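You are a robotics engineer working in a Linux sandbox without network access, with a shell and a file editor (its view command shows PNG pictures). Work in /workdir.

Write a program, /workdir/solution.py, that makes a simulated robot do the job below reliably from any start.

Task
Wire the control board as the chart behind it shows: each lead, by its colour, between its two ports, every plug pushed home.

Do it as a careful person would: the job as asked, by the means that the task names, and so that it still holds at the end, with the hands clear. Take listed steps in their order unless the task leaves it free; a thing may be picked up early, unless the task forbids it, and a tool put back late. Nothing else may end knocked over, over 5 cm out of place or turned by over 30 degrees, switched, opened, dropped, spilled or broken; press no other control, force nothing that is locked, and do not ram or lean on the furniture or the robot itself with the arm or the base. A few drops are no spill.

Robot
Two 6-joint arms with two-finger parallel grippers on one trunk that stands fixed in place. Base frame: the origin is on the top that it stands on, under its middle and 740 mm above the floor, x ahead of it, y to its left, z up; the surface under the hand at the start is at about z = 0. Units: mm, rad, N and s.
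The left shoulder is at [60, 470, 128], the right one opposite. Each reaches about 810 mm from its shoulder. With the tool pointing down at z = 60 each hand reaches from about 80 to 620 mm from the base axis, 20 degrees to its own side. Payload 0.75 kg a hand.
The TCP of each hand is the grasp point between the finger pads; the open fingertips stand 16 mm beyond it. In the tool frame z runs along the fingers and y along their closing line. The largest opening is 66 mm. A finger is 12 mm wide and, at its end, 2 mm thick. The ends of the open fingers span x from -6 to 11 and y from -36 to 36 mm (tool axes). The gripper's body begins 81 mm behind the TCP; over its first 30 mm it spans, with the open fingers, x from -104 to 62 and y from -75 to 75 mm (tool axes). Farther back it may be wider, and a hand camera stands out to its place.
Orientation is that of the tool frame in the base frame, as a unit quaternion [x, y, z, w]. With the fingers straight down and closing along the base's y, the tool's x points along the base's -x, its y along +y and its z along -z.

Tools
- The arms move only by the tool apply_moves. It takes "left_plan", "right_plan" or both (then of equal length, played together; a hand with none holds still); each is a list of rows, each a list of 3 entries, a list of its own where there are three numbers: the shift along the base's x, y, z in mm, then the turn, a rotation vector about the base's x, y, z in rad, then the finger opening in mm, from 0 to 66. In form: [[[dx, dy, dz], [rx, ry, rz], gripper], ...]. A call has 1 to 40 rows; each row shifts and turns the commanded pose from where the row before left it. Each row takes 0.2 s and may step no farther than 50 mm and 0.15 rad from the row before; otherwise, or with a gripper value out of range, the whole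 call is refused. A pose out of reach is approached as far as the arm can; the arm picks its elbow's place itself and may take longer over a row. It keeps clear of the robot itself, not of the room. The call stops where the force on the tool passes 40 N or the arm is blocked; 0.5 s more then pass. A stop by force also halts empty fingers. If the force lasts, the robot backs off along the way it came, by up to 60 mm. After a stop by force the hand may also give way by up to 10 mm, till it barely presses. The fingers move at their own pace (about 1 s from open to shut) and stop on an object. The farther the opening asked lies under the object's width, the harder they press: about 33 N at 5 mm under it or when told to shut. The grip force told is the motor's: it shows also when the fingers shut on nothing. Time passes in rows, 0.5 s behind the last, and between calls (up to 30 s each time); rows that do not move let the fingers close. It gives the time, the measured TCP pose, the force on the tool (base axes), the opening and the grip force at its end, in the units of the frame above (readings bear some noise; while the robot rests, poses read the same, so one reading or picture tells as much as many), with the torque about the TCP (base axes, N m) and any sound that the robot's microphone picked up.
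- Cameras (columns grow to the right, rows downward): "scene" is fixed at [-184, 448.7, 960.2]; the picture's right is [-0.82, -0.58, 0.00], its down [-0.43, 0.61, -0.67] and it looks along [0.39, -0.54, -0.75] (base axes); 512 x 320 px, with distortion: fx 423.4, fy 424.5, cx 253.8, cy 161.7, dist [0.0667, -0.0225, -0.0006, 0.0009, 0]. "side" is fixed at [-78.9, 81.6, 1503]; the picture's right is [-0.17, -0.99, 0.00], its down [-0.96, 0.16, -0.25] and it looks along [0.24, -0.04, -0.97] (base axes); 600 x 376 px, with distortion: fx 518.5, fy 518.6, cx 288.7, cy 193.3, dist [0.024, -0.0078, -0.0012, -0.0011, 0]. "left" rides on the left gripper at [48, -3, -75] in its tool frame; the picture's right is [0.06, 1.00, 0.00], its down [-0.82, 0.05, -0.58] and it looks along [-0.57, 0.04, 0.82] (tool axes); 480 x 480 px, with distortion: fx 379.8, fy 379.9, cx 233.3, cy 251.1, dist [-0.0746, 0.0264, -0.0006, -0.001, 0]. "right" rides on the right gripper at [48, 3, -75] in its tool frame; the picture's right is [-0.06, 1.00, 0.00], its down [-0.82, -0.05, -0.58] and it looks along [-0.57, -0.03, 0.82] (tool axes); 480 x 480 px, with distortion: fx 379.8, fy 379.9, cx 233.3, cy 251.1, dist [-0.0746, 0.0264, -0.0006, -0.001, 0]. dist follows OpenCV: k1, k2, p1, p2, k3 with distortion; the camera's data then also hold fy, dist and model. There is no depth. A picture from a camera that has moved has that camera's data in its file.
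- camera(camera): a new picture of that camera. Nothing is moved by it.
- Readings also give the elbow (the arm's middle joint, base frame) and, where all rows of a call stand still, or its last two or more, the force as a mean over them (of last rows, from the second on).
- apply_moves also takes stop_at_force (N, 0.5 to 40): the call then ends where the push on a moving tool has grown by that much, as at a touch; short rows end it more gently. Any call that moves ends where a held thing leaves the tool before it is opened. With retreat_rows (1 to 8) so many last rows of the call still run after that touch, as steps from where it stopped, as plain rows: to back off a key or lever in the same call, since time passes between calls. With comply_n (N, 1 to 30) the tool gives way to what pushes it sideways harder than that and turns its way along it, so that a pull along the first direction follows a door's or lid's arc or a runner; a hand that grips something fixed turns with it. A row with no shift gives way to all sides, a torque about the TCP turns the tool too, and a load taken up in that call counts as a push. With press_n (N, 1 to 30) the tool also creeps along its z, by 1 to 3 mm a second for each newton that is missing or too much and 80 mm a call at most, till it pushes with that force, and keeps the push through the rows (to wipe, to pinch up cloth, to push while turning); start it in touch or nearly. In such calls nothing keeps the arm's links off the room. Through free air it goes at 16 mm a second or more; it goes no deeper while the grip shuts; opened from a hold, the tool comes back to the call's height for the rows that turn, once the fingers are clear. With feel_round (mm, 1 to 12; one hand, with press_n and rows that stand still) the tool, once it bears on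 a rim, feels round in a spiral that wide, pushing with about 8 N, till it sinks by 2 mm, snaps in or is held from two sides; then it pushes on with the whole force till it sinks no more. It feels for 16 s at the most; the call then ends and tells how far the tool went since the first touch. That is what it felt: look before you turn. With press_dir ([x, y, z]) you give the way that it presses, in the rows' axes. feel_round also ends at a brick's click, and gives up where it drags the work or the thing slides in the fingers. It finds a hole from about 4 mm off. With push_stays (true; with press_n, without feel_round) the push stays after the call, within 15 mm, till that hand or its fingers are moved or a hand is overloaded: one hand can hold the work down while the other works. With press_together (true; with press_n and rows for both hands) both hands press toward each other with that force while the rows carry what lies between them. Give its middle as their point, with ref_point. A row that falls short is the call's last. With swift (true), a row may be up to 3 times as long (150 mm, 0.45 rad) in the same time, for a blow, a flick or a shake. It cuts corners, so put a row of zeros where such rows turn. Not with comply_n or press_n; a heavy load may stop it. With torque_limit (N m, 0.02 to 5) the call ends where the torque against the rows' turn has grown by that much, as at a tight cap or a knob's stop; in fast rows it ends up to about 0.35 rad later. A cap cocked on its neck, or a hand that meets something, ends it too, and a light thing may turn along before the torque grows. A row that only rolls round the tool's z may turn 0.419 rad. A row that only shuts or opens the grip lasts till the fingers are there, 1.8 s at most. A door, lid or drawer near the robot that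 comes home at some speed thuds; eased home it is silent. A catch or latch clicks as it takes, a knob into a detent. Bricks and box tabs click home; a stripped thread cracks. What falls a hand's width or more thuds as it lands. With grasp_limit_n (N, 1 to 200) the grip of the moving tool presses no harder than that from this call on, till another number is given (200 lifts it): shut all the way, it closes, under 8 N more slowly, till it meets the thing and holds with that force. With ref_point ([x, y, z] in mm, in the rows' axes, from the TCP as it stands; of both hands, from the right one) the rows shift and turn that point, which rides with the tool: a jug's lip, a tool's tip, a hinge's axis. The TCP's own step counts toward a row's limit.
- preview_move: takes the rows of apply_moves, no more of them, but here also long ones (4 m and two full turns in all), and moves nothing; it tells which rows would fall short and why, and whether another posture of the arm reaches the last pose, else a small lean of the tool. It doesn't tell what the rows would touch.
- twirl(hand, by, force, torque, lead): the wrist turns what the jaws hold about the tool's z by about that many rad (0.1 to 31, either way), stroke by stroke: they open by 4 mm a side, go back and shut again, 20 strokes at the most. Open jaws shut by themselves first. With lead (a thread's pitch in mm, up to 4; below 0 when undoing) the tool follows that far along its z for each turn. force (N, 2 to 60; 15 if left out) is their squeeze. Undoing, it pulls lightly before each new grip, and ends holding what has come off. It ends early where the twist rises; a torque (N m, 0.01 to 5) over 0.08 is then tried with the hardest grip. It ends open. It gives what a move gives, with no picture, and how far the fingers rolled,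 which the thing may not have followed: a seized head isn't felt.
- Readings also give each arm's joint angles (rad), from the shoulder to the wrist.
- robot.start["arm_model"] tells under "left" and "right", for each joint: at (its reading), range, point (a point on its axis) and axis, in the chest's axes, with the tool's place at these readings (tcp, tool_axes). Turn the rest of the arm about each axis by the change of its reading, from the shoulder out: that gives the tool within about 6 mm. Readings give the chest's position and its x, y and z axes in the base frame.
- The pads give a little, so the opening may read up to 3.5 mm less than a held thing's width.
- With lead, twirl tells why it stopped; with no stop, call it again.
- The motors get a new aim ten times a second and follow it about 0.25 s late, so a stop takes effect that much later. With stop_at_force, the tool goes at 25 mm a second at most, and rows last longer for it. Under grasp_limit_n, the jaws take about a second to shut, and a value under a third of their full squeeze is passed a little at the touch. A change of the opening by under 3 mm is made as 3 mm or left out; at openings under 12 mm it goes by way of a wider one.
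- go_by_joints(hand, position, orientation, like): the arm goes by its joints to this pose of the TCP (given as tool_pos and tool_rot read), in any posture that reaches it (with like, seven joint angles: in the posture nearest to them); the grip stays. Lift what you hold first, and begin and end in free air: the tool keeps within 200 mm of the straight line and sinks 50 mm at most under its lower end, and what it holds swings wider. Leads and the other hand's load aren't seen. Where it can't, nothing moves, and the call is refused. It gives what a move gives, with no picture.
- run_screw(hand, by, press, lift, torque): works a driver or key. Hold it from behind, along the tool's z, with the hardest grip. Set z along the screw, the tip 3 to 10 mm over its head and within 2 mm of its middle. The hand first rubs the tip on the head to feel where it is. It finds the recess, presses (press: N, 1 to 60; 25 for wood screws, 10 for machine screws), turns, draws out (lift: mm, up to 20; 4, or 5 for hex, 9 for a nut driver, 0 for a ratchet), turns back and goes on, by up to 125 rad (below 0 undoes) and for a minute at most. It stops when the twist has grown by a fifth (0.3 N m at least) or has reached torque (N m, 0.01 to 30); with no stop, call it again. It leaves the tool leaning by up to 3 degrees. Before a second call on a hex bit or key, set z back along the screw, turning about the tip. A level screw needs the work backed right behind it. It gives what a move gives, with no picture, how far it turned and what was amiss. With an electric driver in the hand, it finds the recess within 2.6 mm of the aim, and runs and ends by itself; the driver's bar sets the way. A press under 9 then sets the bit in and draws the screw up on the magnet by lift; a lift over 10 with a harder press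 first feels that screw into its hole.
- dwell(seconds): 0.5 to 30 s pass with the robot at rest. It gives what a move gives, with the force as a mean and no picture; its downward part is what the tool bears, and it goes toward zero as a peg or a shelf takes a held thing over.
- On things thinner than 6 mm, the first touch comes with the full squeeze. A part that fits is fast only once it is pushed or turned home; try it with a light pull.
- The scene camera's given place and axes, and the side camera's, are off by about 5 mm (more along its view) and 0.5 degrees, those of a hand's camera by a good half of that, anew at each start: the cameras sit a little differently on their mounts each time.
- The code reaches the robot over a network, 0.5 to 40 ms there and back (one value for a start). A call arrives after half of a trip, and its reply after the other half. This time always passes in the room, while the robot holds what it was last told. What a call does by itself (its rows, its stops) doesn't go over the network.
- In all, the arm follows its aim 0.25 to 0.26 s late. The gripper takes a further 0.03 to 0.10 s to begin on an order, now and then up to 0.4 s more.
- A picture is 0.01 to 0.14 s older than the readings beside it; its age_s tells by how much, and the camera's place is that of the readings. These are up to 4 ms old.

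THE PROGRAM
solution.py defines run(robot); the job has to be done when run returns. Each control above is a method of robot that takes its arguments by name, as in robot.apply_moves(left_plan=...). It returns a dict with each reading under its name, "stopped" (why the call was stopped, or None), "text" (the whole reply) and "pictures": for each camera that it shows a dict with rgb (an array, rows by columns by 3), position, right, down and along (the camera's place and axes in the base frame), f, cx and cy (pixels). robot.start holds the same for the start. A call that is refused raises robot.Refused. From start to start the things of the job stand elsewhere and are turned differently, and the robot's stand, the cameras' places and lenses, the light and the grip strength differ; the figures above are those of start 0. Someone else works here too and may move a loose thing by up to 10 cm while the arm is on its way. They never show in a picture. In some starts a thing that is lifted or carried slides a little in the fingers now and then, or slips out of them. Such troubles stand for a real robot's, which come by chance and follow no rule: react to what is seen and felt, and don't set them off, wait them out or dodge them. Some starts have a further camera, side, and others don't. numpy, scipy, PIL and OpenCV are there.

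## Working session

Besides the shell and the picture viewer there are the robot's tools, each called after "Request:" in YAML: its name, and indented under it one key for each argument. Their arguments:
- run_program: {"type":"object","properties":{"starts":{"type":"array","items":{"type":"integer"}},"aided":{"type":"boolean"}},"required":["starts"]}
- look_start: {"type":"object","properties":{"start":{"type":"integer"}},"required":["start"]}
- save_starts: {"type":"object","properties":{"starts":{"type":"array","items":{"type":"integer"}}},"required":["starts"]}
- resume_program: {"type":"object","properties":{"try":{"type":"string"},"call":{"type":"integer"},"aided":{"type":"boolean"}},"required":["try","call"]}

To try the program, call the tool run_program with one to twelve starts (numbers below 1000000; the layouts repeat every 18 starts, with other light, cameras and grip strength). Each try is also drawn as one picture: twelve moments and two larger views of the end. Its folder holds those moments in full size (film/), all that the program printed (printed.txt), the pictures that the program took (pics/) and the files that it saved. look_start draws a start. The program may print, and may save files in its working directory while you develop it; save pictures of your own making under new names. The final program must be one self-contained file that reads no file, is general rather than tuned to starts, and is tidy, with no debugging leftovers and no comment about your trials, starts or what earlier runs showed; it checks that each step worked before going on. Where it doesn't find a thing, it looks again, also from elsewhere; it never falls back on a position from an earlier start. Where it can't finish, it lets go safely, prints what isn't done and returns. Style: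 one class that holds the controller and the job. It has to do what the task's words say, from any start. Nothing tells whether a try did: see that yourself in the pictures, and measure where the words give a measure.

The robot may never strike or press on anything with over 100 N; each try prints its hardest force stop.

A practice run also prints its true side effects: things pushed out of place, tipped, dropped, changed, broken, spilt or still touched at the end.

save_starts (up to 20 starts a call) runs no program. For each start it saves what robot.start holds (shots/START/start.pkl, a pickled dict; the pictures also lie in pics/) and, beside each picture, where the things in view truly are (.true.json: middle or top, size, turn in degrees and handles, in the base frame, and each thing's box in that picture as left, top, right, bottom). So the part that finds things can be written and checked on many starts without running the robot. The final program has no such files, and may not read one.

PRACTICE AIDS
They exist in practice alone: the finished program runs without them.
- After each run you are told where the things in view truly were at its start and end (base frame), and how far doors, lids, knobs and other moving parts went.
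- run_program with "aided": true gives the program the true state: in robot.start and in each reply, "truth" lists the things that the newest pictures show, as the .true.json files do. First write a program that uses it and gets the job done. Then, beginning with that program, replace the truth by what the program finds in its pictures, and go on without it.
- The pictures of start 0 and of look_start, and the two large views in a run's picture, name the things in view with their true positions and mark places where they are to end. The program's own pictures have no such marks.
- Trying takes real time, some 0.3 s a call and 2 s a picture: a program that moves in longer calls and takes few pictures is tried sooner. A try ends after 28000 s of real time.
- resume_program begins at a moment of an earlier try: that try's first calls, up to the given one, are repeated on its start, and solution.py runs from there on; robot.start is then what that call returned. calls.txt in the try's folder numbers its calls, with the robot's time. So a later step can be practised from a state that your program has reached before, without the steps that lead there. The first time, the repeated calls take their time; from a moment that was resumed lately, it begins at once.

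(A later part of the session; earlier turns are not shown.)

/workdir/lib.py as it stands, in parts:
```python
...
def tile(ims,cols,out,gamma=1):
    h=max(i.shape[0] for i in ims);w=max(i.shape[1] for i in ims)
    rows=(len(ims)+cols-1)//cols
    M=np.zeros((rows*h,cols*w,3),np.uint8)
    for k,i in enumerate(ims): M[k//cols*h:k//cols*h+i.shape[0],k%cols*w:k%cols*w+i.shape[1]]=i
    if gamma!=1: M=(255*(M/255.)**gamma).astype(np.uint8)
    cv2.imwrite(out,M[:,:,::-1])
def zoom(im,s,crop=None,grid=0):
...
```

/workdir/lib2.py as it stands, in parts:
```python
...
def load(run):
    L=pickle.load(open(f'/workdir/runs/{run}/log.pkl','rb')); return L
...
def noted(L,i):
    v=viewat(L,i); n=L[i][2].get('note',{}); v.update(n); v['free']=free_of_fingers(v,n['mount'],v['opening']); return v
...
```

```bash
cd /workdir && cat src/e_hand.py src/x_dev.py lib2.py
```

```text
    # ------------------------------------------------------------------------ handling a plug

    def settle(self, hand, target, tries=3):
        """Goes to a pose nearby and corrects what friction leaves; False if the hand comes down on something."""
        for _ in range(tries):
            moved = self.go(hand, target, pace=10, rest=1)
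            miss = gap(target, self.hand_pose(hand))[:3]
            if not moved or (miss[2] > 2 and self.reply[hand + "_force"][2] > 8):
                return False
            if np.linalg.norm(miss) < 0.8:
                break
        return True

    def see_lying(self, view, colour, plug, doubt):
        """A lying plug's pose from a close picture, or None; doubt is how far it may be from where it was."""
        height = SHAPES[LEADS[colour][0]]["body"][2]
        expected = inverse(view["eye"]) @ plug
        steps = np.linspace(-1, 1, 11)
        guess, _ = search_plug(view, expected, colour, grid([0], [0], steps[1::2] * 2 * doubt * DEG),
                               grid(steps * doubt, steps * doubt * 0.6, [0]))
        loose, share = fit_plug(view, guess, colour, spread(3, 3, 4, 8, 6, 4), guess)
        seen = view["eye"] @ loose
        middle, eye = body_middle(seen), view["eye"][:3, 3]
        say('   lying', round(share, 2), np.r_[middle[2] - height / 2, np.degrees(np.arcsin(seen[2, :2]))]); note(plug=loose, col=colour, stage='lying')  #D
        if abs(middle[2] - height / 2) < 2.5 and abs(seen[2, 0]) < 0.08:
            middle = eye + (middle - eye) * (eye[2] - height / 2) / (eye[2] - middle[2])
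            level = inverse(view["eye"]) @ flat(*middle, heading(seen)) @ pose(shift=-MIDDLE)
            seen = view["eye"] @ fit_plug(view, level, colour, spread(3, 3, 0.3, 0.3, 0.3, 4), level)[0]
        return seen if share > 0.45 else None

    def see_held(self, view, colour, held):
        """The held plug's pose in the hand's frame, or None where the picture doesn't show it there."""
        mount = self.mount[view["hand"]]
        expected = inverse(mount) @ held
        prior = spread(1.5, 0.3, 0.6, 0.7, 1.5, 0.7)
        seen, share = fit_plug(view, expected, colour, prior, expected)
        if share < 0.75:
            guess, _ = search_plug(view, expected, colour, grid([0], np.arange(-36, 37, 4) * DEG, [0]),
                                   grid(np.arange(-10, 10.1, 0.8), [0], np.arange(-7, 4.1, 1.2)))
            slipped, more = fit_plug(view, guess, colour, spread(3, 0.3, 2, 0.7, 5, 0.7), guess)
            if more > share + 0.1:
                seen, share = slipped, more
        say('   held', round(share, 2), degs(offset(inverse(expected) @ seen))); note(plug=seen, col=colour, stage='held')  #D
        return mount @ seen if share > 0.4 else None

    def pick(self, hand, colour, plug, grip):
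        """Takes a lying plug and lifts it; gives its pose in the hand's frame, or None."""
        kind = LEADS[colour][0]
        _, width, height = SHAPES[kind]["body"]
        self.grip[hand] = 40
        if not self.travel(hand, raised(plug @ grip, 50), rest=2):
            return None
        view = self.snap(hand)
        self.forget()
        self.chart_bench(view, 1.2)
        near = [T for _, T in spot_plugs(self.lead_map(colour), kind) if np.linalg.norm(body_middle(T) - body_middle(plug)) < 25]
        plug = self.see_lying(view, colour, near[0], 5) if near else None
        if plug is None:
            return None
        self.grip[hand] = width + 9
        for height_over, tries in ((18, 1), (7, 1), (0, 3)):
            level = flat(*plug[:2, 3], height / 2, heading(plug))
            if not self.settle(hand, raised(level @ grip, height_over), tries):
                say('   blocked', height_over, self.reply[hand + '_force'])  #D
                self.go(hand, raised(self.hand_pose(hand), 40))
                return None
            if height_over != 7:
                seen = self.see_lying(self.snap(hand), colour, plug, 2.5)
                plug = plug if seen is None else seen
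        shift = offset(grip @ inverse(self.hand_pose(hand)) @ plug) * [1, 0, 1, 0, 1, 0]
        held = inverse(grip) @ nudge(shift)
        opening = self.set_grip(hand, 0)
        say('   gripped', opening, degs(shift))  #D
        self.go(hand, raised(self.hand_pose(hand), 30), rest=1)
        return self.see_held(self.snap(hand), colour, held)

    def socket(self, port, out=0.0, up=0.0):
        """The pose of a plug that is home in a port, or so far before and above that."""
        return self.board() @ pose(shift=(-out, PORTS[port][0], PORT_Z + up))

    def press(self, hand, force, rows=3, **options):
        """Pushes toward the board; tells whether a plug was heard to snap home."""
        self.send(hand, [self.aim[hand]] * rows, press_n=force, press_dir=self.board()[:3, 0].tolist(), **options)
        self.aim[hand], self.slack[hand] = self.q[hand].copy(), np.zeros(6)
        return "snap" in str(self.reply.get("heard"))


import pickle as _pickle, time as _time
np.set_printoptions(suppress=True, linewidth=220, precision=1)
_out = open('out.txt', 'w', buffering=1)
class Tap:
    """development only: records every call"""
    def __init__(self, robot):
        self._r = robot; self.start = robot.start; self.Refused = robot.Refused; self.log = [('start', {}, self.slim(robot.start))]; self.truth = robot.start.get('truth'); Tap.me = self
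    def slim(self, r):
        r = dict(r); r['pictures'] = {c: dict(p, rgb=cv2.imencode('.png', p['rgb'])[1]) for c, p in r.get('pictures', {}).items()}; return r
    def __getattr__(self, name):
        def call(**kw):
            r = getattr(self._r, name)(**kw); self.log.append((name, kw, self.slim(r)))
            if r.get('truth'): self.truth = r['truth']
            t = [l for l in r['text'].split('\n') if not l.startswith(('left_', 'right_', 'chest', 't:', 'left joints allow', 'right joints allow', 'stops so far', 'hardest', 'taken', 'picture'))]
            t = ' '.join(t)
            for a, b in (('the commanded pose is now the measured one', ''), ('(the readings are from after the stop)', ''), ('tool went since the first touch', 'went'), ('it sank and bears again, or is held from two sides', 'sank'), ('hand out of reach, approached as far as the arm can', 'OOR'), ('the force on the tool passed its limit', 'FORCE'), ('stopped in row', 'row')): t = t.replace(a, b)
            if t and name != 'camera': say('      !!', t[:160])
            return r
        return call
    def save(self): _pickle.dump(self.log, open('log.pkl', 'wb'))
def say(*a): print(f'[{len(Tap.me.log)-1}]', *a, file=_out)
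def degs(z): return np.r_[z[:3], np.degrees(z[3:])]
def note(**kw): Tap.me.log[-1][2].setdefault('note', {}).update(kw)
def tplug(name, near):
    c = [t for t in Tap.me.truth or [] if t['name'] == name + ' plug']
    if not c: return np.eye(4), 0
    t = min(c, key=lambda t: np.hypot(*(np.array(t['centre'][:2]) - near[:2])))
    return flat(*t['centre'], (t['yaw'] + 90) * DEG) @ pose(shift=(t['size'][2] / 2 - SHAPES[LEADS[name][0]]['nose'][0], 0, 0)), t['tilt']
_snap = Wiring.snap
def _snap2(self, h):
    v = _snap(self, h); note(eye=v['eye'], mount=self.mount[h], board=self.board(), state=self.state.copy(), aim=self.aim[h].copy()); return v
Wiring.snap = _snap2
import pickle,cv2,numpy as np,sys
from lib import tile,zoom
np.set_printoptions(suppress=True,linewidth=220,precision=2)
G={'say':lambda *a:None,'note':lambda **k:None}
exec(''.join(open('/workdir/src/'+f).read() for f in ('a_geom.py','b_plug.py','c_ctrl.py','d_look.py','e_hand.py')),G); globals().update(G)
def degs(z): return np.r_[z[:3], np.degrees(z[3:])]
def load(run):
    L=pickle.load(open(f'/workdir/runs/{run}/log.pkl','rb')); return L
def dec(p): return dict(p,rgb=cv2.imdecode(p['rgb'],1))
def viewat(L,i):
    name,kw,r=L[i]; h=kw['camera']; v=dec(r['pictures'][h]); v['hand']=h
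    j=i
    while h+'_gripper_width' not in L[j][2]: j-=1
    v['rd']=L[j][2]; v['opening']=v['rd'][h+'_gripper_width']; v['truth']=r.get('truth')
    g=cv2.GaussianBlur(v['rgb'].astype(np.float32),(0,0),.7); v['root']=np.sqrt(g); v['log']=np.log(g+12); v['tone']=(np.log(g+4)-find_wood(v['rgb'])).astype(np.float32)
    return v
def mount0(st,h): return inverse(pose(Rotation.from_quat(st[h+'_tool_rot']).as_matrix(),st[h+'_tool_pos']))@camera_pose(st['pictures'][h])
def overlay(v,T,col,s=4,found=None,half=90):
    o=outline(v,T,LEADS[col][0],2.0); c=np.clip(o[:,3:5].mean(0).astype(int),half,480-half); x0,y0=c-half
    im=zoom(v['rgb'],s,(x0,y0,x0+2*half,y0+2*half))
    for p in o[:,3:5]: cv2.circle(im,tuple(np.int32((p-[x0,y0]+.5)*s)),1,(0,255,255),-1)
    if found is not None:
        for p in found[:,3:5]: cv2.circle(im,tuple(np.int32((p-[x0,y0]+.5)*s)),2,(255,0,255),1)
    return im
def mapimg(m,x0=-340,x1=60,y0=-470,y1=430):
    B=flat(*m['state'][:4]); xs=np.arange(x1,x0,-1.); ys=np.arange(y1,y0,-1.)
    P=apply(B,np.stack([*np.meshgrid(xs,ys,indexing='ij'),np.zeros((len(xs),len(ys)))],-1))
    px=np.stack([P[...,1]-MAP_Y[0],P[...,0]-MAP_X[0]],-1)
    im=np.clip(np.exp(m['tone'].astype(np.float32))*np.array(WOOD),0,255); im[~np.isfinite(m['slant'])]=0
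    return sample(im,px).astype(np.uint8)
def noted(L,i):
    v=viewat(L,i); n=L[i][2].get('note',{}); v.update(n); v['free']=free_of_fingers(v,n['mount'],v['opening']); return v
def show(run,idx,out='v/a.png',cols=4,s=2,half=110,rois=True):
    L=load(run); ims=[]
    for i in idx:
        v=noted(L,i)
        if 'plug' in v and rois: im=overlay(v,v['plug'],v['col'],s,find_outline(v,v['plug'],v['col'],2),half)
        else: im=cv2.resize(v['rgb'],(2*half*s,)*2,interpolation=cv2.INTER_AREA)
        cv2.putText(im,f"{i} {v.get('stage','')}",(3,14),0,.5,(255,255,0)); ims.append(im)
    tile(ims,cols,out)
```

```bash
cd /workdir && for s in 0 7; do echo == $s; grep -E "PLUG|PECK|FEEL|PUSH|PROBE|look|!!" runs/011_start$s/out.txt | cut -c1-190; done
```

```text
== 0
[22] PLUG white 5 right [ 390.4 -218. ] [ 0.8  0.4  1.7 -0.3  0.9  1. ]
[26] PLUG white 3 right [364.6  74. ] [ 0.9  0.6  1.3 -0.3  1.1  1.1]
[40]  look 7 [-41.9   3.4  20.6   0.8  -2.5  -0.1] [-40.6  -1.1  20. ] 92
[43]  look 0 [-14.1  -1.6  -0.8  -0.3   1.2  -0.4] [-12.7  -7.5  -1. ] 89
[47]  PECK 0 [-2.4  1.  -0.8] [-0.4  0.7 -0.1] [-7.3, -7.1, -2.1]
[50]  PECK 1 [-1.5  0.4 -0.3] [-0.2  0.8 -0.6] [1.4, 6.7, -2.4]
[55]  PECK 0 [-1.1 -0.4  1.1] [-0.6  1.8  0.5] [-8.8, -9.0, -1.2]
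[58]  PECK 1 [-0.8  0.2  0.2] [ 0.3  0.4 -0.2] [1.2, 6.2, -1.1]
[63]  PECK 0 [-0.3  0.5  1.9] [-0.4  0.   1.6] [-7.0, -7.3, 3.3]
[67]  PECK 1 [-1.1 -0.4  0.6] [-0.6  1.5  1.1] [-8.9, -7.6, 5.8]
[70]  look 0 [-5.7 -3.5 -4.3 -0.2  1.8 -0.6] [-3.8 -9.6 -5. ] 88
[73]       !! the right went: [3.3, 0.4, -1.5]
[73]  FEEL 0 [-0.7  0.3  0.4] [ 2.8  1.6 -1.   0.1  0.3  0. ] 17.7 [-9.56, -5.63, -1.22]
[76]  look 0 [-8.1 -1.2  3.1  0.2 -2.4 -0.5] [-5.7 -6.6  1. ] 93
[79]       !! the right went: [1.6, 0.7, 0.8] row 2 (right hand): sank; 
[79]  FEEL 1 [-2.  -0.1 -1. ] [ 0.8  1.4  0.6 -0.2  1.3  0.4] 6.0 [-9.15, -5.18, 3.76]
[82]  look 0 [-8.3 -1.3 -1.8 -0.3 -1.2 -0.3] [-5.7 -6.6 -3. ] 92
[85]       !! the right went: [1.9, -0.4, -0.1]
[85]  FEEL 2 [-0.8  0.5  1.2] [ 1.4  0.5 -0.2 -0.1  0.7  1.7] 17.1 [-7.28, -3.29, 2.25]
[88]  look 0 [-3.4 -6.5  0.6 -0.8 -1.4 -0.6] [ -1.8 -12.6  -1. ] 92
[91]       !! the right went: [2.0, 0.7, 0.2] row 2 (right hand): sank; 
[91]  FEEL 3 [-0.8 -0.   0.8] [ 1.3  0.6  0.4 -1.   0.8  0.6] 8.4 [-7.5, -3.06, 3.15]
[94]  look 5 [-7.3  0.5 -1.9  0.3 -0.8 -0.3] [-5.7 -4.6 -3. ] 91
[97]       !! the right went: [2.7, -0.2, -1.5] row 2 (right hand): sank; 
[97]  FEEL 4 [-1.8  0.8  3.1] [ 1.1  0.3  1.2 -1.4  1.2  0.5] 9.2 [-10.2, -7.74, -2.91]
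[101] PLUG yellow 9 right [ 245.7 -437.5] [ 0.3  0.1  2.2 -0.2  0.7  0.5]
[114]  look 7 [-40.1  -4.5   6.6   1.4  -0.9  -1.2] [-42.8 -10.2   7. ] 89
[117]  look 7 [-14.8  -0.5  -0.9  -0.4   0.7   0. ] [-16.7  -6.1   1. ] 88
[120]  PECK 0 [-1.7  0.5 -0.2] [ 2.9 -0.1 -0.4] [-8.5, -2.2, 2.3]
[125]  PECK 1 [-0.3  1.  -0.2] [ 1.6  0.3 -0. ] [-5.8, -0.7, -0.7]
[130]  PECK 0 [-1.2 -0.5 -0.8] [ 1.8 -0.3 -0.7] [-8.2, -2.4, 0.5]
[135]  PECK 1 [-2.5  0.  -0.4] [ 3.1 -0.4  0.1] [-6.9, -1.2, 1.2]
[138]  PECK 0 [-2.7 -0.2 -0.3] [ 0.8  0.7 -1.4] [-11.6, -2.7, 5.8]
[142]  PECK 1 [-2.5  0.4 -0.4] [ 1.6  0.1 -0.9] [-3.8, 0.4, 0.5]
[145]  look 5 [-7.8  0.1  0.9  0.5  0.1 -0. ] [-9.6 -5.9  2. ] 89
[148]       !! the right went: [6.2, -0.8, 0.4] row 2 (right hand): sank; 
[148]  FEEL 0 [-0.8 -0.2 -0.4] [ 8.  -0.1 -0.2  0.3  0.4  0.1] 7.7 [-9.53, -3.19, 1.34]
[151]  look 5 [-8.4 -0.  -0.9 -0.1 -0.3  0.1] [-10.5  -6.2  -0. ] 90
[154]       !! the right went: [7.7, 2.5, 1.1] row 2 (right hand): sank; 
[154]  FEEL 1 [-1.6 -2.3 -0.7] [ 6.6 -0.2 -0.1 -0.6  0.8 -0.5] 8.5 [-9.72, -1.96, -0.41]
[157]  look 5 [-6.9 -0.9  1.2 -0.3 -0.2  0.4] [-8.5 -6.7  1.9] 89
[160]       !! the right went: [4.5, -0.4, 0.5] row 2 (right hand): sank; 
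[160]  FEEL 2 [ 0.2 -0.6 -0.4] [ 5.8 -0.1 -0.8 -0.2  1.   0.8] 13.5 [-7.44, 1.03, 0.1]
[163]  look 5 [-7.5 -1.   0.8 -0.   0.   0.2] [-9.4 -6.7  1. ] 89
[166]       !! the right went: [5.0, -1.4, 0.2] row 2 (right hand): sank; 
[166]  FEEL 3 [-0.   0.6  0.3] [6.7 0.1 0.2 0.2 0.2 2.3] 14.0 [-7.44, 0.92, 1.55]
[167]  PUSH 5 [ 6.9  0.5  0.1 -0.   0.1  1.5] [-7.5 -0.9 -3.8  0.1  0.   0. ]
[168]  PUSH 10 [ 7.1  0.2 -0.1  0.   0.1  0.6] [-15.3  -1.4  -3.2   0.    0.1   0.1]
[169]  PUSH 15 [ 8.4 -0.2  0.4  0.  -0.   0.1] [-19.4  -1.6  -3.7   0.1   0.1   0. ]
[170]  PUSH 20 [10.5  0.3  0.9 -0.1 -0.5  0.4] [-17.5  -0.4  -7.1  -0.    0.5   0. ]
[171]       !! heard: snap
[171]  PUSH 25 [12.5  0.   1.6 -0.1 -0.7  0.3] [-18.5   0.4 -10.    0.    0.3   0. ]
[173]  look 5 [11.7 -0.3  0.3 -0.2  1.5  0.3] [ 9.5 -6.   0.9] 87
[174]  PROBE (8, 0, 0) [11.7 -0.3  0.3 -0.2  1.5  0.4] [-6.8  0.  -2.2  0.   0.  -0.1]
[175]  PROBE (16, 0, 0) [11.3 -0.3  0.2 -0.3  1.6  0.7] [-14.6   0.2  -5.2   0.1   0.    0. ]
[176]  PROBE (8, 6, 0) [11.6 -0.3  0.5 -0.2  1.6  0.4] [-8.1 -5.8 -6.1 -0.  -0.  -0.1]
[177]  PROBE (8, -6, 0) [11.6 -0.5  0.4 -0.2  1.6  0.6] [-9.5  6.2 -2.5  0.2  0.1  0.1]
[178]  PROBE (8, 0, 4) [11.6 -0.5  0.4 -0.1  1.7  0.5] [-11.1  -0.1  -4.7  -0.   -0.    0. ]
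[179]  PROBE (8, 0, -4) [11.6 -0.6  0.4 -0.1  1.6  0.3] [-5.2  1.8  0.1 -0.1  0.2 -0.1]
[180]  PROBE (0, 0, 0) [11.6 -0.4  0.5 -0.2  1.6  0.3] [ 0.   0.1  0.5  0.   0.  -0.1]
[181]  look 5 [11.2 -0.3 -0.1 -0.2  3.9  0.3] [ 9.5 -6.   0.9] 87
== 7
[21] PLUG white 3 left [302.4 278. ] [ 1.   0.5  1.6 -0.2  1.   1.2]
[35]  look 6 [-42.3   3.4   7.6  -1.3  -0.2   0.3] [-42.8   1.4   7. ] 90
[38]  look 6 [-12.5  -1.6   1.6   0.4  -0.   -0.4] [-12.8  -3.8   1. ] 90
[42]  PECK 0 [-1.8  0.  -1.3] [-0.3 -0.5 -0.2] [-8.4, 9.0, 1.2]
[45]  PECK 1 [-0.9 -0.7  0.2] [-0.2 -0.6  0.2] [0.7, -5.9, 0.3]
[50]  PECK 0 [-1.  -0.6  0.2] [-0.7 -0.5  0.3] [-8.8, 6.2, 1.4]
[55]  PECK 1 [-1.4  0.1  0.7] [-0.6 -0.2  0.2] [-2.2, -2.9, -2.4]
[58]  PECK 0 [-0.7  0.1  0.5] [ 0.3  0.1 -0.1] [-8.6, 7.6, 2.6]
[62]  PECK 1 [-2.9  0.2  0.2] [-0.2 -0.5  0.7] [-2.3, -3.8, 3.4]
[65]  look 0 [-5.3  2.2  0.   0.5 -0.2  0.3] [-5.8 -0.8 -1. ] 91
[68]       !! the left went: [2.0, 0.3, -1.0] row 2 (left hand): sank; 
[68]  FEEL 0 [-2.3 -1.3  0.7] [-0.2 -0.7 -0.6  0.7  0.8  0.7] 10.5 [-8.11, 5.81, 2.83]
[71]  look 6 [-7.9 -0.  -0.3  0.1 -3.4  0.1] [-8.7 -3.  -2. ] 94
[74]       !! the left went: [4.1, -0.2, 2.4]
[74]  FEEL 1 [-0.1  0.9 -1.1] [ 3.2  0.1  1.1  2.1  1.6 -1.8] 17.1 [-8.08, -0.17, 0.92]
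[77]  look 0 [-6.8 11.7 -6.1  1.5  0.9  0.6] [-7.7  9.  -6. ] 89
[80]       !! the left went: [3.7, 0.3, 2.9]
[80]  FEEL 2 [-2.1  0.6 -2.8] [ 2.4 -0.3  1.4 -2.4  2.  -1.5] 18.1 [-5.96, 0.27, -1.56]
[83]  look 0 [-1.5  4.1  3.3 -0.   1.3  1. ] [-2.7  1.4  3. ] 89
[86]       !! the left went: [2.4, 1.5, 1.4] row 2 (left hand): sank; 
[86]  FEEL 3 [ 0.1 -0.   1.3] [ 2.3 -0.5  2.6 -0.7 -0.  -2. ] 12.7 [-5.97, -0.79, 2.34]
[87]  PUSH 5 [ 1.9 -0.6  3.  -0.3  0.2 -1.5] [-9.5  5.2 -3.2 -0.1  0.  -0.1]
[88]  PUSH 10 [ 3.1 -1.1  3.  -0.3  0.1 -0.7] [-15.9   7.3  -1.1  -0.2   0.2   0. ]
[89]       !! heard: snap
[89]  PUSH 15 [ 6.5 -0.5  2.4  0.  -0.5 -0.9] [-16.4   2.   -4.5  -0.    0.4   0. ]
[91]  look 0 [ 7.2  0.3  1.4 -0.1  1.6 -0.4] [ 6.3 -2.   1. ] 88
[92]  PROBE (8, 0, 0) [ 7.4 -0.1  1.5 -0.1  1.5 -0.6] [-6.8 -0.3 -0.9  0.1  0.2  0.1]
[93]  PROBE (16, 0, 0) [ 8.2 -0.3  1.8 -0.1  1.3 -0.7] [-12.3  -3.1  -2.5   0.    0.3   0.1]
[94]  PROBE (8, 6, 0) [ 7.4 -0.9  1.8 -0.1  1.3 -0.8] [-6.9 -8.2 -0.3 -0.   0.2 -0. ]
[95]  PROBE (8, -6, 0) [ 7.7 -0.7  1.9 -0.1  1.2 -0.7] [-7.8  5.5 -4.6 -0.1  0.1  0.1]
[96]  PROBE (8, 0, 4) [ 7.7 -0.7  1.9 -0.1  1.2 -0.8] [-7.  -2.1 -2.8  0.2  0.2  0.1]
[97]  PROBE (8, 0, -4) [ 7.5 -0.5  1.3 -0.1  1.2 -0.8] [-5.5 -4.4  5.8  0.1  0.1  0.1]
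[98]  PROBE (0, 0, 0) [ 7.5 -0.5  1.3 -0.1  1.2 -0.8] [ 0.8 -2.3  3.5  0.2 -0.   0. ]
[99]  look 0 [ 7.5 -0.5  1.1 -0.1  1.9 -0.6] [ 6.3 -2.   1. ] 88
[117] PLUG yellow 9 right [ 173.  -289.5] [ 0.8  0.2  2.1 -0.2  0.7  1. ]
[129]  look 7 [-46.5  -1.4   3.7   1.3  -0.1   0.1] [-45.6  -2.3   4. ] 89
[132]  look 5 [-12.9  -2.7  -0.9  -0.5   0.8  -0. ] [-11.6  -3.2  -0. ] 89
[135]  PECK 0 [-0.8  0.1  0.2] [ 0.2  0.3 -1.3] [-5.4, -4.1, 1.1]
[140]  PECK 1 [0.1 0.4 0.9] [ 1.5 -0.3  0.2] [0.3, 4.4, -1.6]
[145]  PECK 0 [-1.6  1.1  0.8] [ 0.7  0.1 -0. ] [-5.5, -4.8, 1.6]
[149]  PECK 1 [-2.1 -0.4 -0.3] [ 0.2 -0.6 -2.1] [-2.2, -1.5, 1.7]
[154]  PECK 0 [-3.1  1.2 -1. ] [-1.1  1.9 -0.7] [-9.0, -1.6, 3.2]
[159]  PECK 1 [-0.5 -0.5 -0.4] [ 0.4  0.2 -1.3] [-7.1, -2.1, 7.7]
[162]  look 5 [-5.9 -0.8  2.1  0.3  0.8  0.2] [-4.6 -2.2  2. ] 89
[164]       !! the right went: [6.0, -1.1, 1.4] row 2 (right hand): sank; 
[164]  FEEL 0 [-2.7 -0.7 -0.3] [ 6.1 -0.2 -0.4  0.8  0.7  0.3] 13.0 [-7.59, -2.15, -0.91]
[167]  look 5 [-7.5  0.5  0.3 -0.  -1.2  0.1] [-6.6 -0.2 -0. ] 91
[170]       !! the right went: [5.5, -0.3, 0.6] row 2 (right hand): sank; 
[170]  FEEL 1 [-0.4  0.5 -0.1] [ 7.1 -0.2  0.1 -1.4  1.6  0.6] 16.0 [-7.47, 1.38, -1.45]
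[173]  look 5 [-7.9 -0.6 -0.2  0.2 -0.1 -0.1] [-6.6 -1.2 -0. ] 90
[176]       !! the right went: [5.1, -1.0, 0.4] row 2 (right hand): sank; 
[176]  FEEL 2 [-0.7  0.4 -0.8] [ 5.  -0.2 -0.2 -0.4  1.1  0.9] 14.2 [-5.65, -0.94, 1.2]
[179]  look 5 [-7.5 -0.   0.1  0.1 -0.4 -0.1] [-6.5 -1.2 -0. ] 90
[182]       !! the right went: [5.3, -1.4, 0.2] row 2 (right hand): sank; 
[182]  FEEL 3 [-1.   0.8 -0.4] [ 4.6  0.3  0.  -0.   0.1  0.6] 12.9 [-5.65, -0.94, 0.83]
[183]  PUSH 5 [ 4.8 -0.  -0.3 -0.1  0.3  0.6] [-7.3 -1.8 -4.2 -0.   0.3 -0. ]
[184]  PUSH 10 [6.7 0.5 0.3 0.  0.1 0.5] [-13.8  -3.1  -3.7   0.1   0.2  -0. ]
[185]  PUSH 15 [ 7.5  0.1 -0.2 -0.3  0.2  0.8] [-18.1  -1.8  -5.5  -0.    0.3   0. ]
[186]       !! heard: snap
[186]  PUSH 20 [11.6  0.3  0.7 -0.2 -0.6  1.1] [-15.3   2.   -9.3   0.1   0.3   0.1]
[188]  look 5 [11.4 -0.2  0.3 -0.   0.4  0.7] [12.5 -0.7 -0. ] 89
[189]  PROBE (8, 0, 0) [11.4 -0.2  0.3 -0.1  0.4  0.9] [-8.2 -0.5 -0.8  0.1 -0.  -0.1]
[190]  PROBE (16, 0, 0) [11.4 -0.1  0.3 -0.2  0.4  1.1] [-14.6   1.2  -3.1   0.1   0.2  -0.1]
[191]  PROBE (8, 6, 0) [11.4 -0.1  0.3 -0.2  0.4  1.1] [-8.1 -5.2 -3.4  0.   0.  -0.1]
[192]  PROBE (8, -6, 0) [11.9 -0.7  0.3 -0.2  0.4  1.1] [-6.6  7.5 -2.2  0.1  0.1  0. ]
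[193]  PROBE (8, 0, 4) [11.4 -0.1  0.3 -0.2  0.4  1.2] [-6.9  2.8 -5.6  0.1  0.1 -0. ]
[194]  PROBE (8, 0, -4) [11.4 -0.1  0.3 -0.2  0.4  1.2] [-5.8  2.5 -0.6  0.1  0.   0. ]
[195]  PROBE (0, 0, 0) [11.4 -0.1  0.3 -0.2  0.4  1.2] [ 1.1  2.1 -0.3 -0.1  0.  -0.1]
[196]  look 5 [11.3 -0.1  0.3 -0.2  0.9  1.2] [12.4 -0.8 -0. ] 89
```

```bash
cd /workdir && for s in 12 14 17; do echo == $s; grep -E "PLUG|PECK|FEEL|PUSH|look|!!" runs/011_start$s/out.txt | cut -c1-190; done
```

```text
== 12
[23] PLUG white 3 left [332.9 298.8] [ 0.9  0.6  1.4 -0.3  1.   1. ]
[37]  look 7 [-39.9  -0.2   4.6  -1.6  -0.3   0.2] [-34.7   0.9   4. ] 90
[40]  look 6 [-13.8   0.2  -0.4   0.1   0.1  -0.2] [-7.7  1.3 -1. ] 90
[42]  PECK 0 [-2.2  0.4 -0.3] [-1.3 -0.9  0.7] [-11.1, 10.5, 3.7]
[46]  PECK 1 [-1.7 -0.1  0.1] [-0.4 -0.5  0.6] [-13.1, 9.0, 9.5]
[50]  PECK 0 [-0.8 -0.1  0.4] [-1.  -0.2  0.3] [-11.3, 10.1, 5.5]
[53]  PECK 1 [-0.6 -0.5  0.5] [-0.1 -0.4  0.5] [-9.3, 6.7, -1.3]
[56]  PECK 0 [-0.9 -0.5  0.7] [ 0.4  0.8 -0.4] [-9.7, 6.1, 3.7]
[61]  PECK 1 [-1.6 -0.1  0.4] [-0.4 -0.3  0.8] [-6.9, 4.5, -0.8]
[64]  look 0 [-5.6  2.4 -1.6  0.2 -0.2  0.4] [ 0.2  3.3 -3. ] 91
[67]       !! the left went: [0.7, -12.3, 1.9]
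[67]  FEEL 0 [-2.3 -1.3 -1.2] [ -0.5 -14.8   0.3   0.4   1.1  -0.3] 10.8 [-9.39, 3.01, 2.17]
[70]  look 0 [-5.1  1.8  2.5  0.  -3.7  0.3] [ 0.3  2.3 -0. ] 100
[73]       !! the left went: [2.4, 1.9, -1.0] row 2 (left hand): sank; 
[73]  FEEL 1 [-2.2 -0.3 -0.4] [ 0.5  0.1 -1.1  0.2  1.3 -1.5] 8.3 [-8.96, 3.18, 3.2]
[76]  look 6 [-8.  -1.3  0.1  0.1 -3.2  0.2] [-1.9  0.5 -3. ] 98
[79]       !! the left went: [2.1, 1.0, -0.4] row 2 (left hand): sank; 
[79]  FEEL 2 [-2.7 -0.4 -0.2] [ 0.2 -0.  -1.7  0.7  1.5 -0.8] 12.0 [-7.59, 3.96, 1.58]
[82]  look 5 [-7.8  0.6 -0.2 -0.2 -2.1  0.1] [-3.   2.7 -3. ] 97
[85]       !! the left went: [2.3, 1.9, -1.5] row 2 (left hand): sank; 
[85]  FEEL 3 [-1.7 -0.5  0.3] [ 0.4  0.2 -2.   0.4  1.8 -2.1] 15.8 [-7.36, 3.13, 1.68]
[88]  look 5 [-8.6  0.3  1.2 -0.1 -1.7 -0. ] [-3.1  2.9 -1. ] 98
[91]       !! the left went: [2.1, 0.4, -1.8] row 2 (left hand): sank; 
[91]  FEEL 4 [-2.5 -0.3  0.1] [-0.1 -0.5 -3.5  0.   2.1 -0.8] 8.1 [-10.1, 3.68, 2.54]
== 14
[23] PLUG white 3 left [358.1 293.1] [ 0.9  0.6  1.4 -0.2  1.   1. ]
[36]  look 7 [-44.1   3.    5.9  -1.1   0.8   0.8] [-43.9  -2.8   6. ] 89
[39]  look 6 [-13.5   0.2   0.1   0.3   0.5  -0.1] [-12.8  -6.8  -1. ] 90
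[42]  PECK 0 [-1.9 -0.2  0.2] [-1.4 -0.7  0.4] [-13.2, 9.5, 3.8]
[46]  PECK 1 [-1.8 -0.2 -0.3] [-0.3 -0.1  0.5] [-10.9, 6.9, 8.8]
[51]  PECK 0 [-2.3 -0.   0.6] [-1.6  1.  -1.5] [-14.2, 9.7, 5.1]
[55]  PECK 1 [-1.   0.1  0.4] [-0.9 -0.6 -0.2] [-2.2, -1.7, -2.1]
[58]  PECK 0 [-1.8  0.2  0. ] [ 0.2 -0.1 -0.9] [-9.4, 7.3, 0.1]
[63]  PECK 1 [-2.5  0.6 -0.2] [-1.1 -0.6  0.2] [-3.8, 2.0, -7.1]
[66]  look 0 [-5.3  1.1  1.   0.3 -2.5  0.1] [-4.8 -5.8 -1. ] 94
[69]       !! the left went: [2.3, 0.1, 0.3] row 2 (left hand): sank; 
[69]  FEEL 0 [-2.1 -1.6 -0.6] [ 0.8  0.3 -1.1  2.6  2.   0.6] 10.4 [-8.93, 4.05, 2.04]
[72]  look 0 [-7.3  0.5  0.6  0.2 -3.3 -0.1] [-6.8 -6.8 -1. ] 96
[75]       !! the left went: [2.7, 1.6, -3.7] row 2 (left hand): sank; 
[75]  FEEL 1 [-1.   0.   0.4] [ 1.8  1.1 -3.8  1.6  2.1 -2.3] 14.4 [-8.76, 1.43, 1.43]
[78]  look 4 [-9.5 -1.1  2.8 -0.2 -3.   0.1] [-8.9 -7.7 -0. ] 101
[81]       !! the left went: [2.1, 0.8, -0.8] row 2 (left hand): sank; 
[81]  FEEL 2 [-1.1 -0.5 -0.5] [ 1.3 -0.2 -2.1  1.3  1.4 -0.8] 10.9 [-6.85, 3.08, 1.93]
[84]  look 4 [-7.6 -0.5  0.8  0.1 -3.   0.1] [-6.9 -6.7 -2. ] 100
[87]       !! the left went: [2.9, -0.3, 0.2] row 2 (left hand): sank; 
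[87]  FEEL 3 [-1.8 -0.4  0. ] [ 1.5 -0.7 -1.7  0.7  2.1 -1.1] 12.6 [-7.35, 1.75, 1.29]
[88]  PUSH 5 [ 1.9 -0.5 -1.5  0.6  1.6 -0.7] [-5.4 -1.4  7.7  0.1  0.1  0.1]
[89]  PUSH 10 [ 2.7 -1.  -2.7  0.5  0.9 -0.2] [-10.8  -2.9   6.1   0.1   0.3   0. ]
[90]  PUSH 15 [ 3.7 -0.6 -3.4  0.5  0.6 -0.1] [-16.1  -2.7   2.3   0.1   0.4   0.1]
[91]  PUSH 20 [ 4.6 -0.6 -3.3  0.5  0.2 -0.3] [-19.4  -3.4   0.7  -0.1   0.4   0.1]
[92]  PUSH 25 [ 4.6 -0.6 -3.3  0.5  0.2 -0.3] [-28.6   0.5  -4.   -0.4   0.1   0.3]
[93]  PUSH 30 [ 4.  -1.1 -3.7  0.8 -0.  -0.4] [-31.6  -0.4  -5.9  -0.4   0.2   0.2]
== 17
[23] PLUG white 3 left [369.6 274.1] [ 0.9  0.5  1.4 -0.2  1.   1.1]
[35]  look 6 [-44.    2.7   8.5  -1.5   0.2   0.8] [-41.3  -3.1   8. ] 90
[38]  look 6 [-12.7  -0.1   1.8   0.3   0.2  -0.2] [-9.5 -6.2  2. ] 90
[42]  PECK 0 [-2.2  0.1  0.2] [-0.8 -0.5 -0.2] [-8.5, 7.5, 1.4]
[45]  PECK 1 [-0.8 -0.3 -0. ] [-1.8 -0.5 -0.3] [-1.8, -2.8, 2.8]
[48]  PECK 0 [-1.   0.5  0. ] [-0.1 -0.6  0.5] [-11.0, 8.3, 3.8]
[53]  PECK 1 [-2.3  1.  -0.3] [-0.5 -0.2 -0.8] [-11.5, 10.0, 5.5]
[56]  PECK 0 [-2.1 -0.3  0.1] [-0.5 -0.4 -0.4] [-11.9, 6.9, 2.0]
[60]  PECK 1 [-1.2  0.1 -0.3] [-0.8  1.1  0.3] [-4.3, -1.1, -3.8]
[63]  look 0 [-3.9  2.4 -1.4  0.5  0.1 -0.3] [-0.5 -3.3 -1. ] 90
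[66]       !! the left went: [2.0, 0.3, -0.2] row 2 (left hand): sank; 
[66]  FEEL 0 [-1.9 -1.1  1. ] [-0.1 -0.7  0.9  1.   1.   0.4] 10.7 [-9.49, 4.54, 1.59]
[69]  look 6 [-8.4  0.4 -3.2  0.2  0.4 -0.3] [-5.5 -5.2 -4. ] 90
[72]       !! the left went: [2.6, 0.4, -0.2] row 2 (left hand): sank; 
[72]  FEEL 1 [-1.7 -0.8  1. ] [ 2.4 -0.5  0.8  0.5  1.2 -0.2] 11.1 [-9.14, 3.34, 2.33]
[75]  look 0 [-7.8  1.1 -3.8  0.4  0.3 -0.2] [-5.5 -4.2 -5. ] 90
[78]       !! the left went: [2.2, 0.1, 0.3] row 2 (left hand): sank; 
[78]  FEEL 2 [-2.2 -0.6  0.9] [ 0.2 -0.6  1.   0.4  1.3  0.2] 11.4 [-7.15, 3.7, 0.72]
[81]  look 0 [-7.7  2.3 -4.5  0.5 -0.3  0. ] [-4.5 -4.2 -5. ] 90
[84]       !! the left went: [2.9, 0.2, 0.1] row 2 (left hand): sank; 
[84]  FEEL 3 [-1.7 -0.2  0.8] [ 1.5 -0.1  0.5  2.3  0.8 -0.6] 12.1 [-7.03, 2.65, 0.74]
[87]  look 5 [-6.5 -0.1 -1.2  0.1 -0.9 -0.3] [-3.6 -6.1 -2. ] 89
[90]       !! the left went: [3.4, 0.2, 0.1]
[90]  FEEL 4 [-1.6  0.4  0.2] [ 2.   0.8 -0.1  2.7  1.6 -0.3] 17.3 [-9.1, 3.24, 1.56]
[91]       !! heard: snap
[91]  PUSH 5 [ 7.8  0.6 -0.2  2.1  0.5 -0.1] [-12.4  -2.2   3.2   0.2   0.2   0.1]
[93]  look 0 [ 6.6  0.1  0.3  2.   1.  -0.1] [10.4 -6.3  0. ] 89
[101]  look 0 [ 7.   0.8 -0.   2.3  1.  -0.1] [10.4 -6.3  0. ] 89
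[119] PLUG yellow 9 right [ 198.3 -252.1] [ 0.7  0.3  1.9 -0.3  0.8  0.9]
[133]  look 7 [-43.3  -2.3   5.2   0.5  -2.8  -0.5] [-41.9  -7.4   5. ] 93
[136]  look 7 [-13.7   0.   -0.   -0.1  -1.    0.3] [-12.8  -5.7  -0. ] 91
[138]  PECK 0 [-2.9  0.4 -0.3] [ 1.4 -0.1 -0.4] [-8.1, -4.6, 0.5]
[143]  PECK 1 [-1.6  0.1 -1.4] [ 0.9  0.6 -0.8] [-9.7, -4.2, 9.0]
[148]  PECK 0 [-3.  -0.7 -2.4] [ 1.7 -0.2 -0.8] [-7.7, -3.8, 0.9]
[152]  PECK 1 [-2.3  0.  -0.5] [ 1.8 -0.1 -1.5] [-5.9, -2.3, 1.8]
[157]  PECK 0 [-1.8  1.8  1.6] [-0.6 -1.3 -0.9] [-6.6, -2.7, 0.5]
[162]  PECK 1 [-1.5 -0.2  0.7] [ 1.9  0.3 -0.3] [-7.3, -3.5, 0.7]
[165]  look 5 [-7.4 -1.8  0.5 -0.5  0.8  0.1] [-6.7 -7.4  1. ] 89
[168]       !! the right went: [5.6, -0.8, 0.7] row 2 (right hand): sank; 
[168]  FEEL 0 [-0.5  0.6 -0.3] [ 7.4 -0.1  0.3  0.1  0.6  1.2] 15.3 [-8.75, -0.73, 1.53]
[171]  look 5 [-9.1  0.4 -1.7 -0.1  1.1 -0.2] [-7.5 -4.8 -1. ] 89
[174]       !! the right went: [4.9, -0.3, -0.3] row 2 (right hand): sank; 
[174]  FEEL 1 [-0.7 -0.1  0.8] [ 6.7 -0.2 -0.5 -0.2  1.4  0.7] 9.9 [-8.3, -0.61, 2.36]
[177]  look 5 [-8.4  0.4  0.1 -0.   0.5  0. ] [-7.6 -4.9  1. ] 89
[180]       !! the right went: [4.5, -0.2, 0.7] row 2 (right hand): sank; 
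[180]  FEEL 2 [-0.4  0.5 -0.4] [ 5.1 -0.5 -0.1 -1.8  1.5  0.6] 17.7 [-7.01, -2.24, -0.89]
[183]  look 5 [-7.5 -0.8 -0.3 -0.2 -0.1 -0.1] [-6.6 -6.9 -0. ] 90
[186]       !! the right went: [5.0, 0.1, 0.2] row 2 (right hand): sank; 
[186]  FEEL 3 [-0.9 -1.  -1.1] [ 5.8 -0.7 -0.1 -0.6  0.3  0.9] 14.2 [-6.69, -1.0, 2.73]
[187]  PUSH 5 [ 5.8 -0.3 -0.5 -0.6  0.4  0.7] [-8.6 -1.9 -2.4  0.1  0.1  0.1]
[188]  PUSH 10 [ 6.5 -0.1 -0.4 -0.5  0.2  0.8] [-14.6  -2.8  -2.6  -0.1   0.3   0. ]
[189]  PUSH 15 [ 7.9 -0.7  0.3 -0.5  0.1  0.7] [-18.9  -3.   -4.3  -0.1   0.4  -0. ]
[190]       !! heard: snap
[190]  PUSH 20 [11.7 -0.8  0.7 -0.5 -0.7  0.6] [-14.8   1.6  -7.3  -0.    0.5  -0. ]
[192]  look 5 [10.8 -0.5  0.4  0.2  0.6  0.3] [12.6 -5.5 -0. ] 89
[200]  look 5 [11.3 -0.3  0.2  0.6  0.7  0.5] [12.9 -5.4 -0. ] 89
```

```bash
cd /workdir && python3 -c "
from lib2 import *
L=load('011_start0')
for t in L[0][2]['truth']: print(t)
print(L[73][2]['text'])
print([ (i,L[i][0],'truth' in L[i][2]) for i in range(70,78)])
"
```

```text
{'name': 'red lead', 'centre': [329.0, -38.0, 3.0], 'corners': [[325.0, 71.0, 6.0], [333.0, -147.0, 6.0], [333.0, -147.0, 6.0], [325.0, 71.0, 6.0]], 'top_z': 6.0}
{'name': 'red plug', 'centre': [325.0, 93.0, 6.0], 'size': [13.0, 13.0, 48.0], 'yaw': 2.0, 'tilt': 90, 'foot_top_z': [0.0, 13.0]}
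{'name': 'red plug', 'centre': [333.0, -168.0, 6.0], 'size': [13.0, 13.0, 48.0], 'yaw': -178.0, 'tilt': 90, 'foot_top_z': [0.0, 13.0]}
{'name': 'blue lead', 'centre': [178.0, -41.0, 3.0], 'corners': [[162.0, 67.0, 7.0], [193.0, -149.0, 7.0], [193.0, -149.0, 7.0], [162.0, 67.0, 7.0]], 'top_z': 7.0}
{'name': 'blue plug', 'centre': [159.0, 90.0, 7.0], 'size': [16.0, 13.0, 51.0], 'yaw': 8.0, 'tilt': 90, 'foot_top_z': [0.0, 13.0]}
{'name': 'blue plug', 'centre': [197.0, -172.0, 7.0], 'size': [16.0, 13.0, 51.0], 'yaw': -172.0, 'tilt': 90, 'foot_top_z': [0.0, 13.0]}
{'name': 'white lead', 'centre': [378.0, -72.0, 3.0], 'corners': [[368.0, 36.0, 6.0], [387.0, -181.0, 6.0], [387.0, -181.0, 6.0], [368.0, 36.0, 6.0]], 'top_z': 6.0}
{'name': 'white plug', 'centre': [366.0, 58.0, 6.0], 'size': [16.0, 12.0, 47.0], 'yaw': 5.0, 'tilt': 90, 'foot_top_z': [0.0, 12.0]}
{'name': 'white plug', 'centre': [389.0, -202.0, 6.0], 'size': [16.0, 12.0, 47.0], 'yaw': -175.0, 'tilt': 90, 'foot_top_z': [0.0, 12.0]}
{'name': 'orange lead', 'centre': [346.0, -389.0, 3.0], 'corners': [[345.0, -498.0, 6.0], [345.0, -498.0, 6.0], [346.0, -280.0, 6.0], [346.0, -280.0, 6.0]], 'top_z': 6.0}
{'name': 'orange plug', 'centre': [346.0, -259.0, 6.0], 'size': [13.0, 13.0, 48.0], 'yaw': 0.0, 'tilt': 90, 'foot_top_z': [0.0, 13.0]}
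{'name': 'orange plug', 'centre': [345.0, -520.0, 6.0], 'size': [13.0, 13.0, 48.0], 'yaw': 180.0, 'tilt': 90, 'foot_top_z': [0.0, 13.0]}
{'name': 'yellow lead', 'centre': [248.0, -290.0, 3.0], 'corners': [[246.0, -399.0, 7.0], [246.0, -399.0, 7.0], [250.0, -181.0, 7.0], [250.0, -181.0, 7.0]], 'top_z': 7.0}
{'name': 'yellow plug', 'centre': [250.0, -158.0, 7.0], 'size': [16.0, 13.0, 51.0], 'yaw': -1.0, 'tilt': 90, 'foot_top_z': [0.0, 13.0]}
{'name': 'yellow plug', 'centre': [246.0, -423.0, 7.0], 'size': [16.0, 13.0, 51.0], 'yaw': 179.0, 'tilt': 90, 'foot_top_z': [0.0, 13.0]}
{'name': 'green lead', 'centre': [305.0, -408.0, 3.0], 'corners': [[307.0, -517.0, 7.0], [307.0, -517.0, 7.0], [303.0, -299.0, 7.0], [303.0, -299.0, 7.0]], 'top_z': 7.0}
t: 108.8
left_tool_pos: [326.2, 400.4, 243.2]
left_tool_rot: [0.001, 1.0, 0.002, 0.01]
left_force: [0.8, 0.8, -0.4]
left_mean force: [0.29, -0.05, 0.02]
left_torque: [-0.04, -0.02, -0.03]
left_gripper_width: 66.0
left_grip_force: 0.1
left_joint angles: [0.262, -0.288, 0.0, 1.824, -0.009, 1.588, 0.26]
left_elbow: [33.1, 476.9, 433.0]
right_tool_pos: [405.4, -68.6, 34.7]
right_tool_rot: [-0.004, 0.988, -0.02, 0.152]
right_force: [-9.4, -10.1, -3.0]
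right_mean force: [-9.56, -5.63, -1.22]
right_torque: [-0.05, 0.04, -0.13]
right_gripper_width: 14.9
right_grip_force: 32.9
right_joint angles: [0.962, 0.613, 0.0, 1.349, -0.312, 1.054, 1.093]
right_elbow: [187.0, -289.1, 339.0]
right joints allow a turn about the tool's z of: [1.92, -4.014]
the right tool went since the first touch: [3.3, 0.4, -1.5]
chest position: [0.2, 0.1, 128.0]
chest axes: [[1.0, 0.0, -0.0001], [0.0, 1.0, 0.0], [0.0001, 0.0, 1.0]]
[(70, 'camera', True), (71, 'apply_moves', True), (72, 'apply_moves', True), (73, 'apply_moves', True), (74, 'apply_moves', True), (75, 'apply_moves', True), (76, 'camera', True), (77, 'apply_moves', True)]
```

```bash
cd /workdir && python3 -c "
from lib2 import *
ims=[]
for run,idx in (('011_start0',(70,76,94)),('011_start12',(64,76,88)),('011_start17',(63,87,93)),('011_start7',(65,71,91))):
    L=load(run)
    for i in idx:
        v=noted(L,i); im=zoom(v['rgb'],3,(150,130,310,290)); cv2.putText(im,run[4:]+' %d'%i,(3,14),0,.5,(255,255,0)); ims.append(im)
tile(ims,3,'v/a.png')
"
```

```text
(no output)
```

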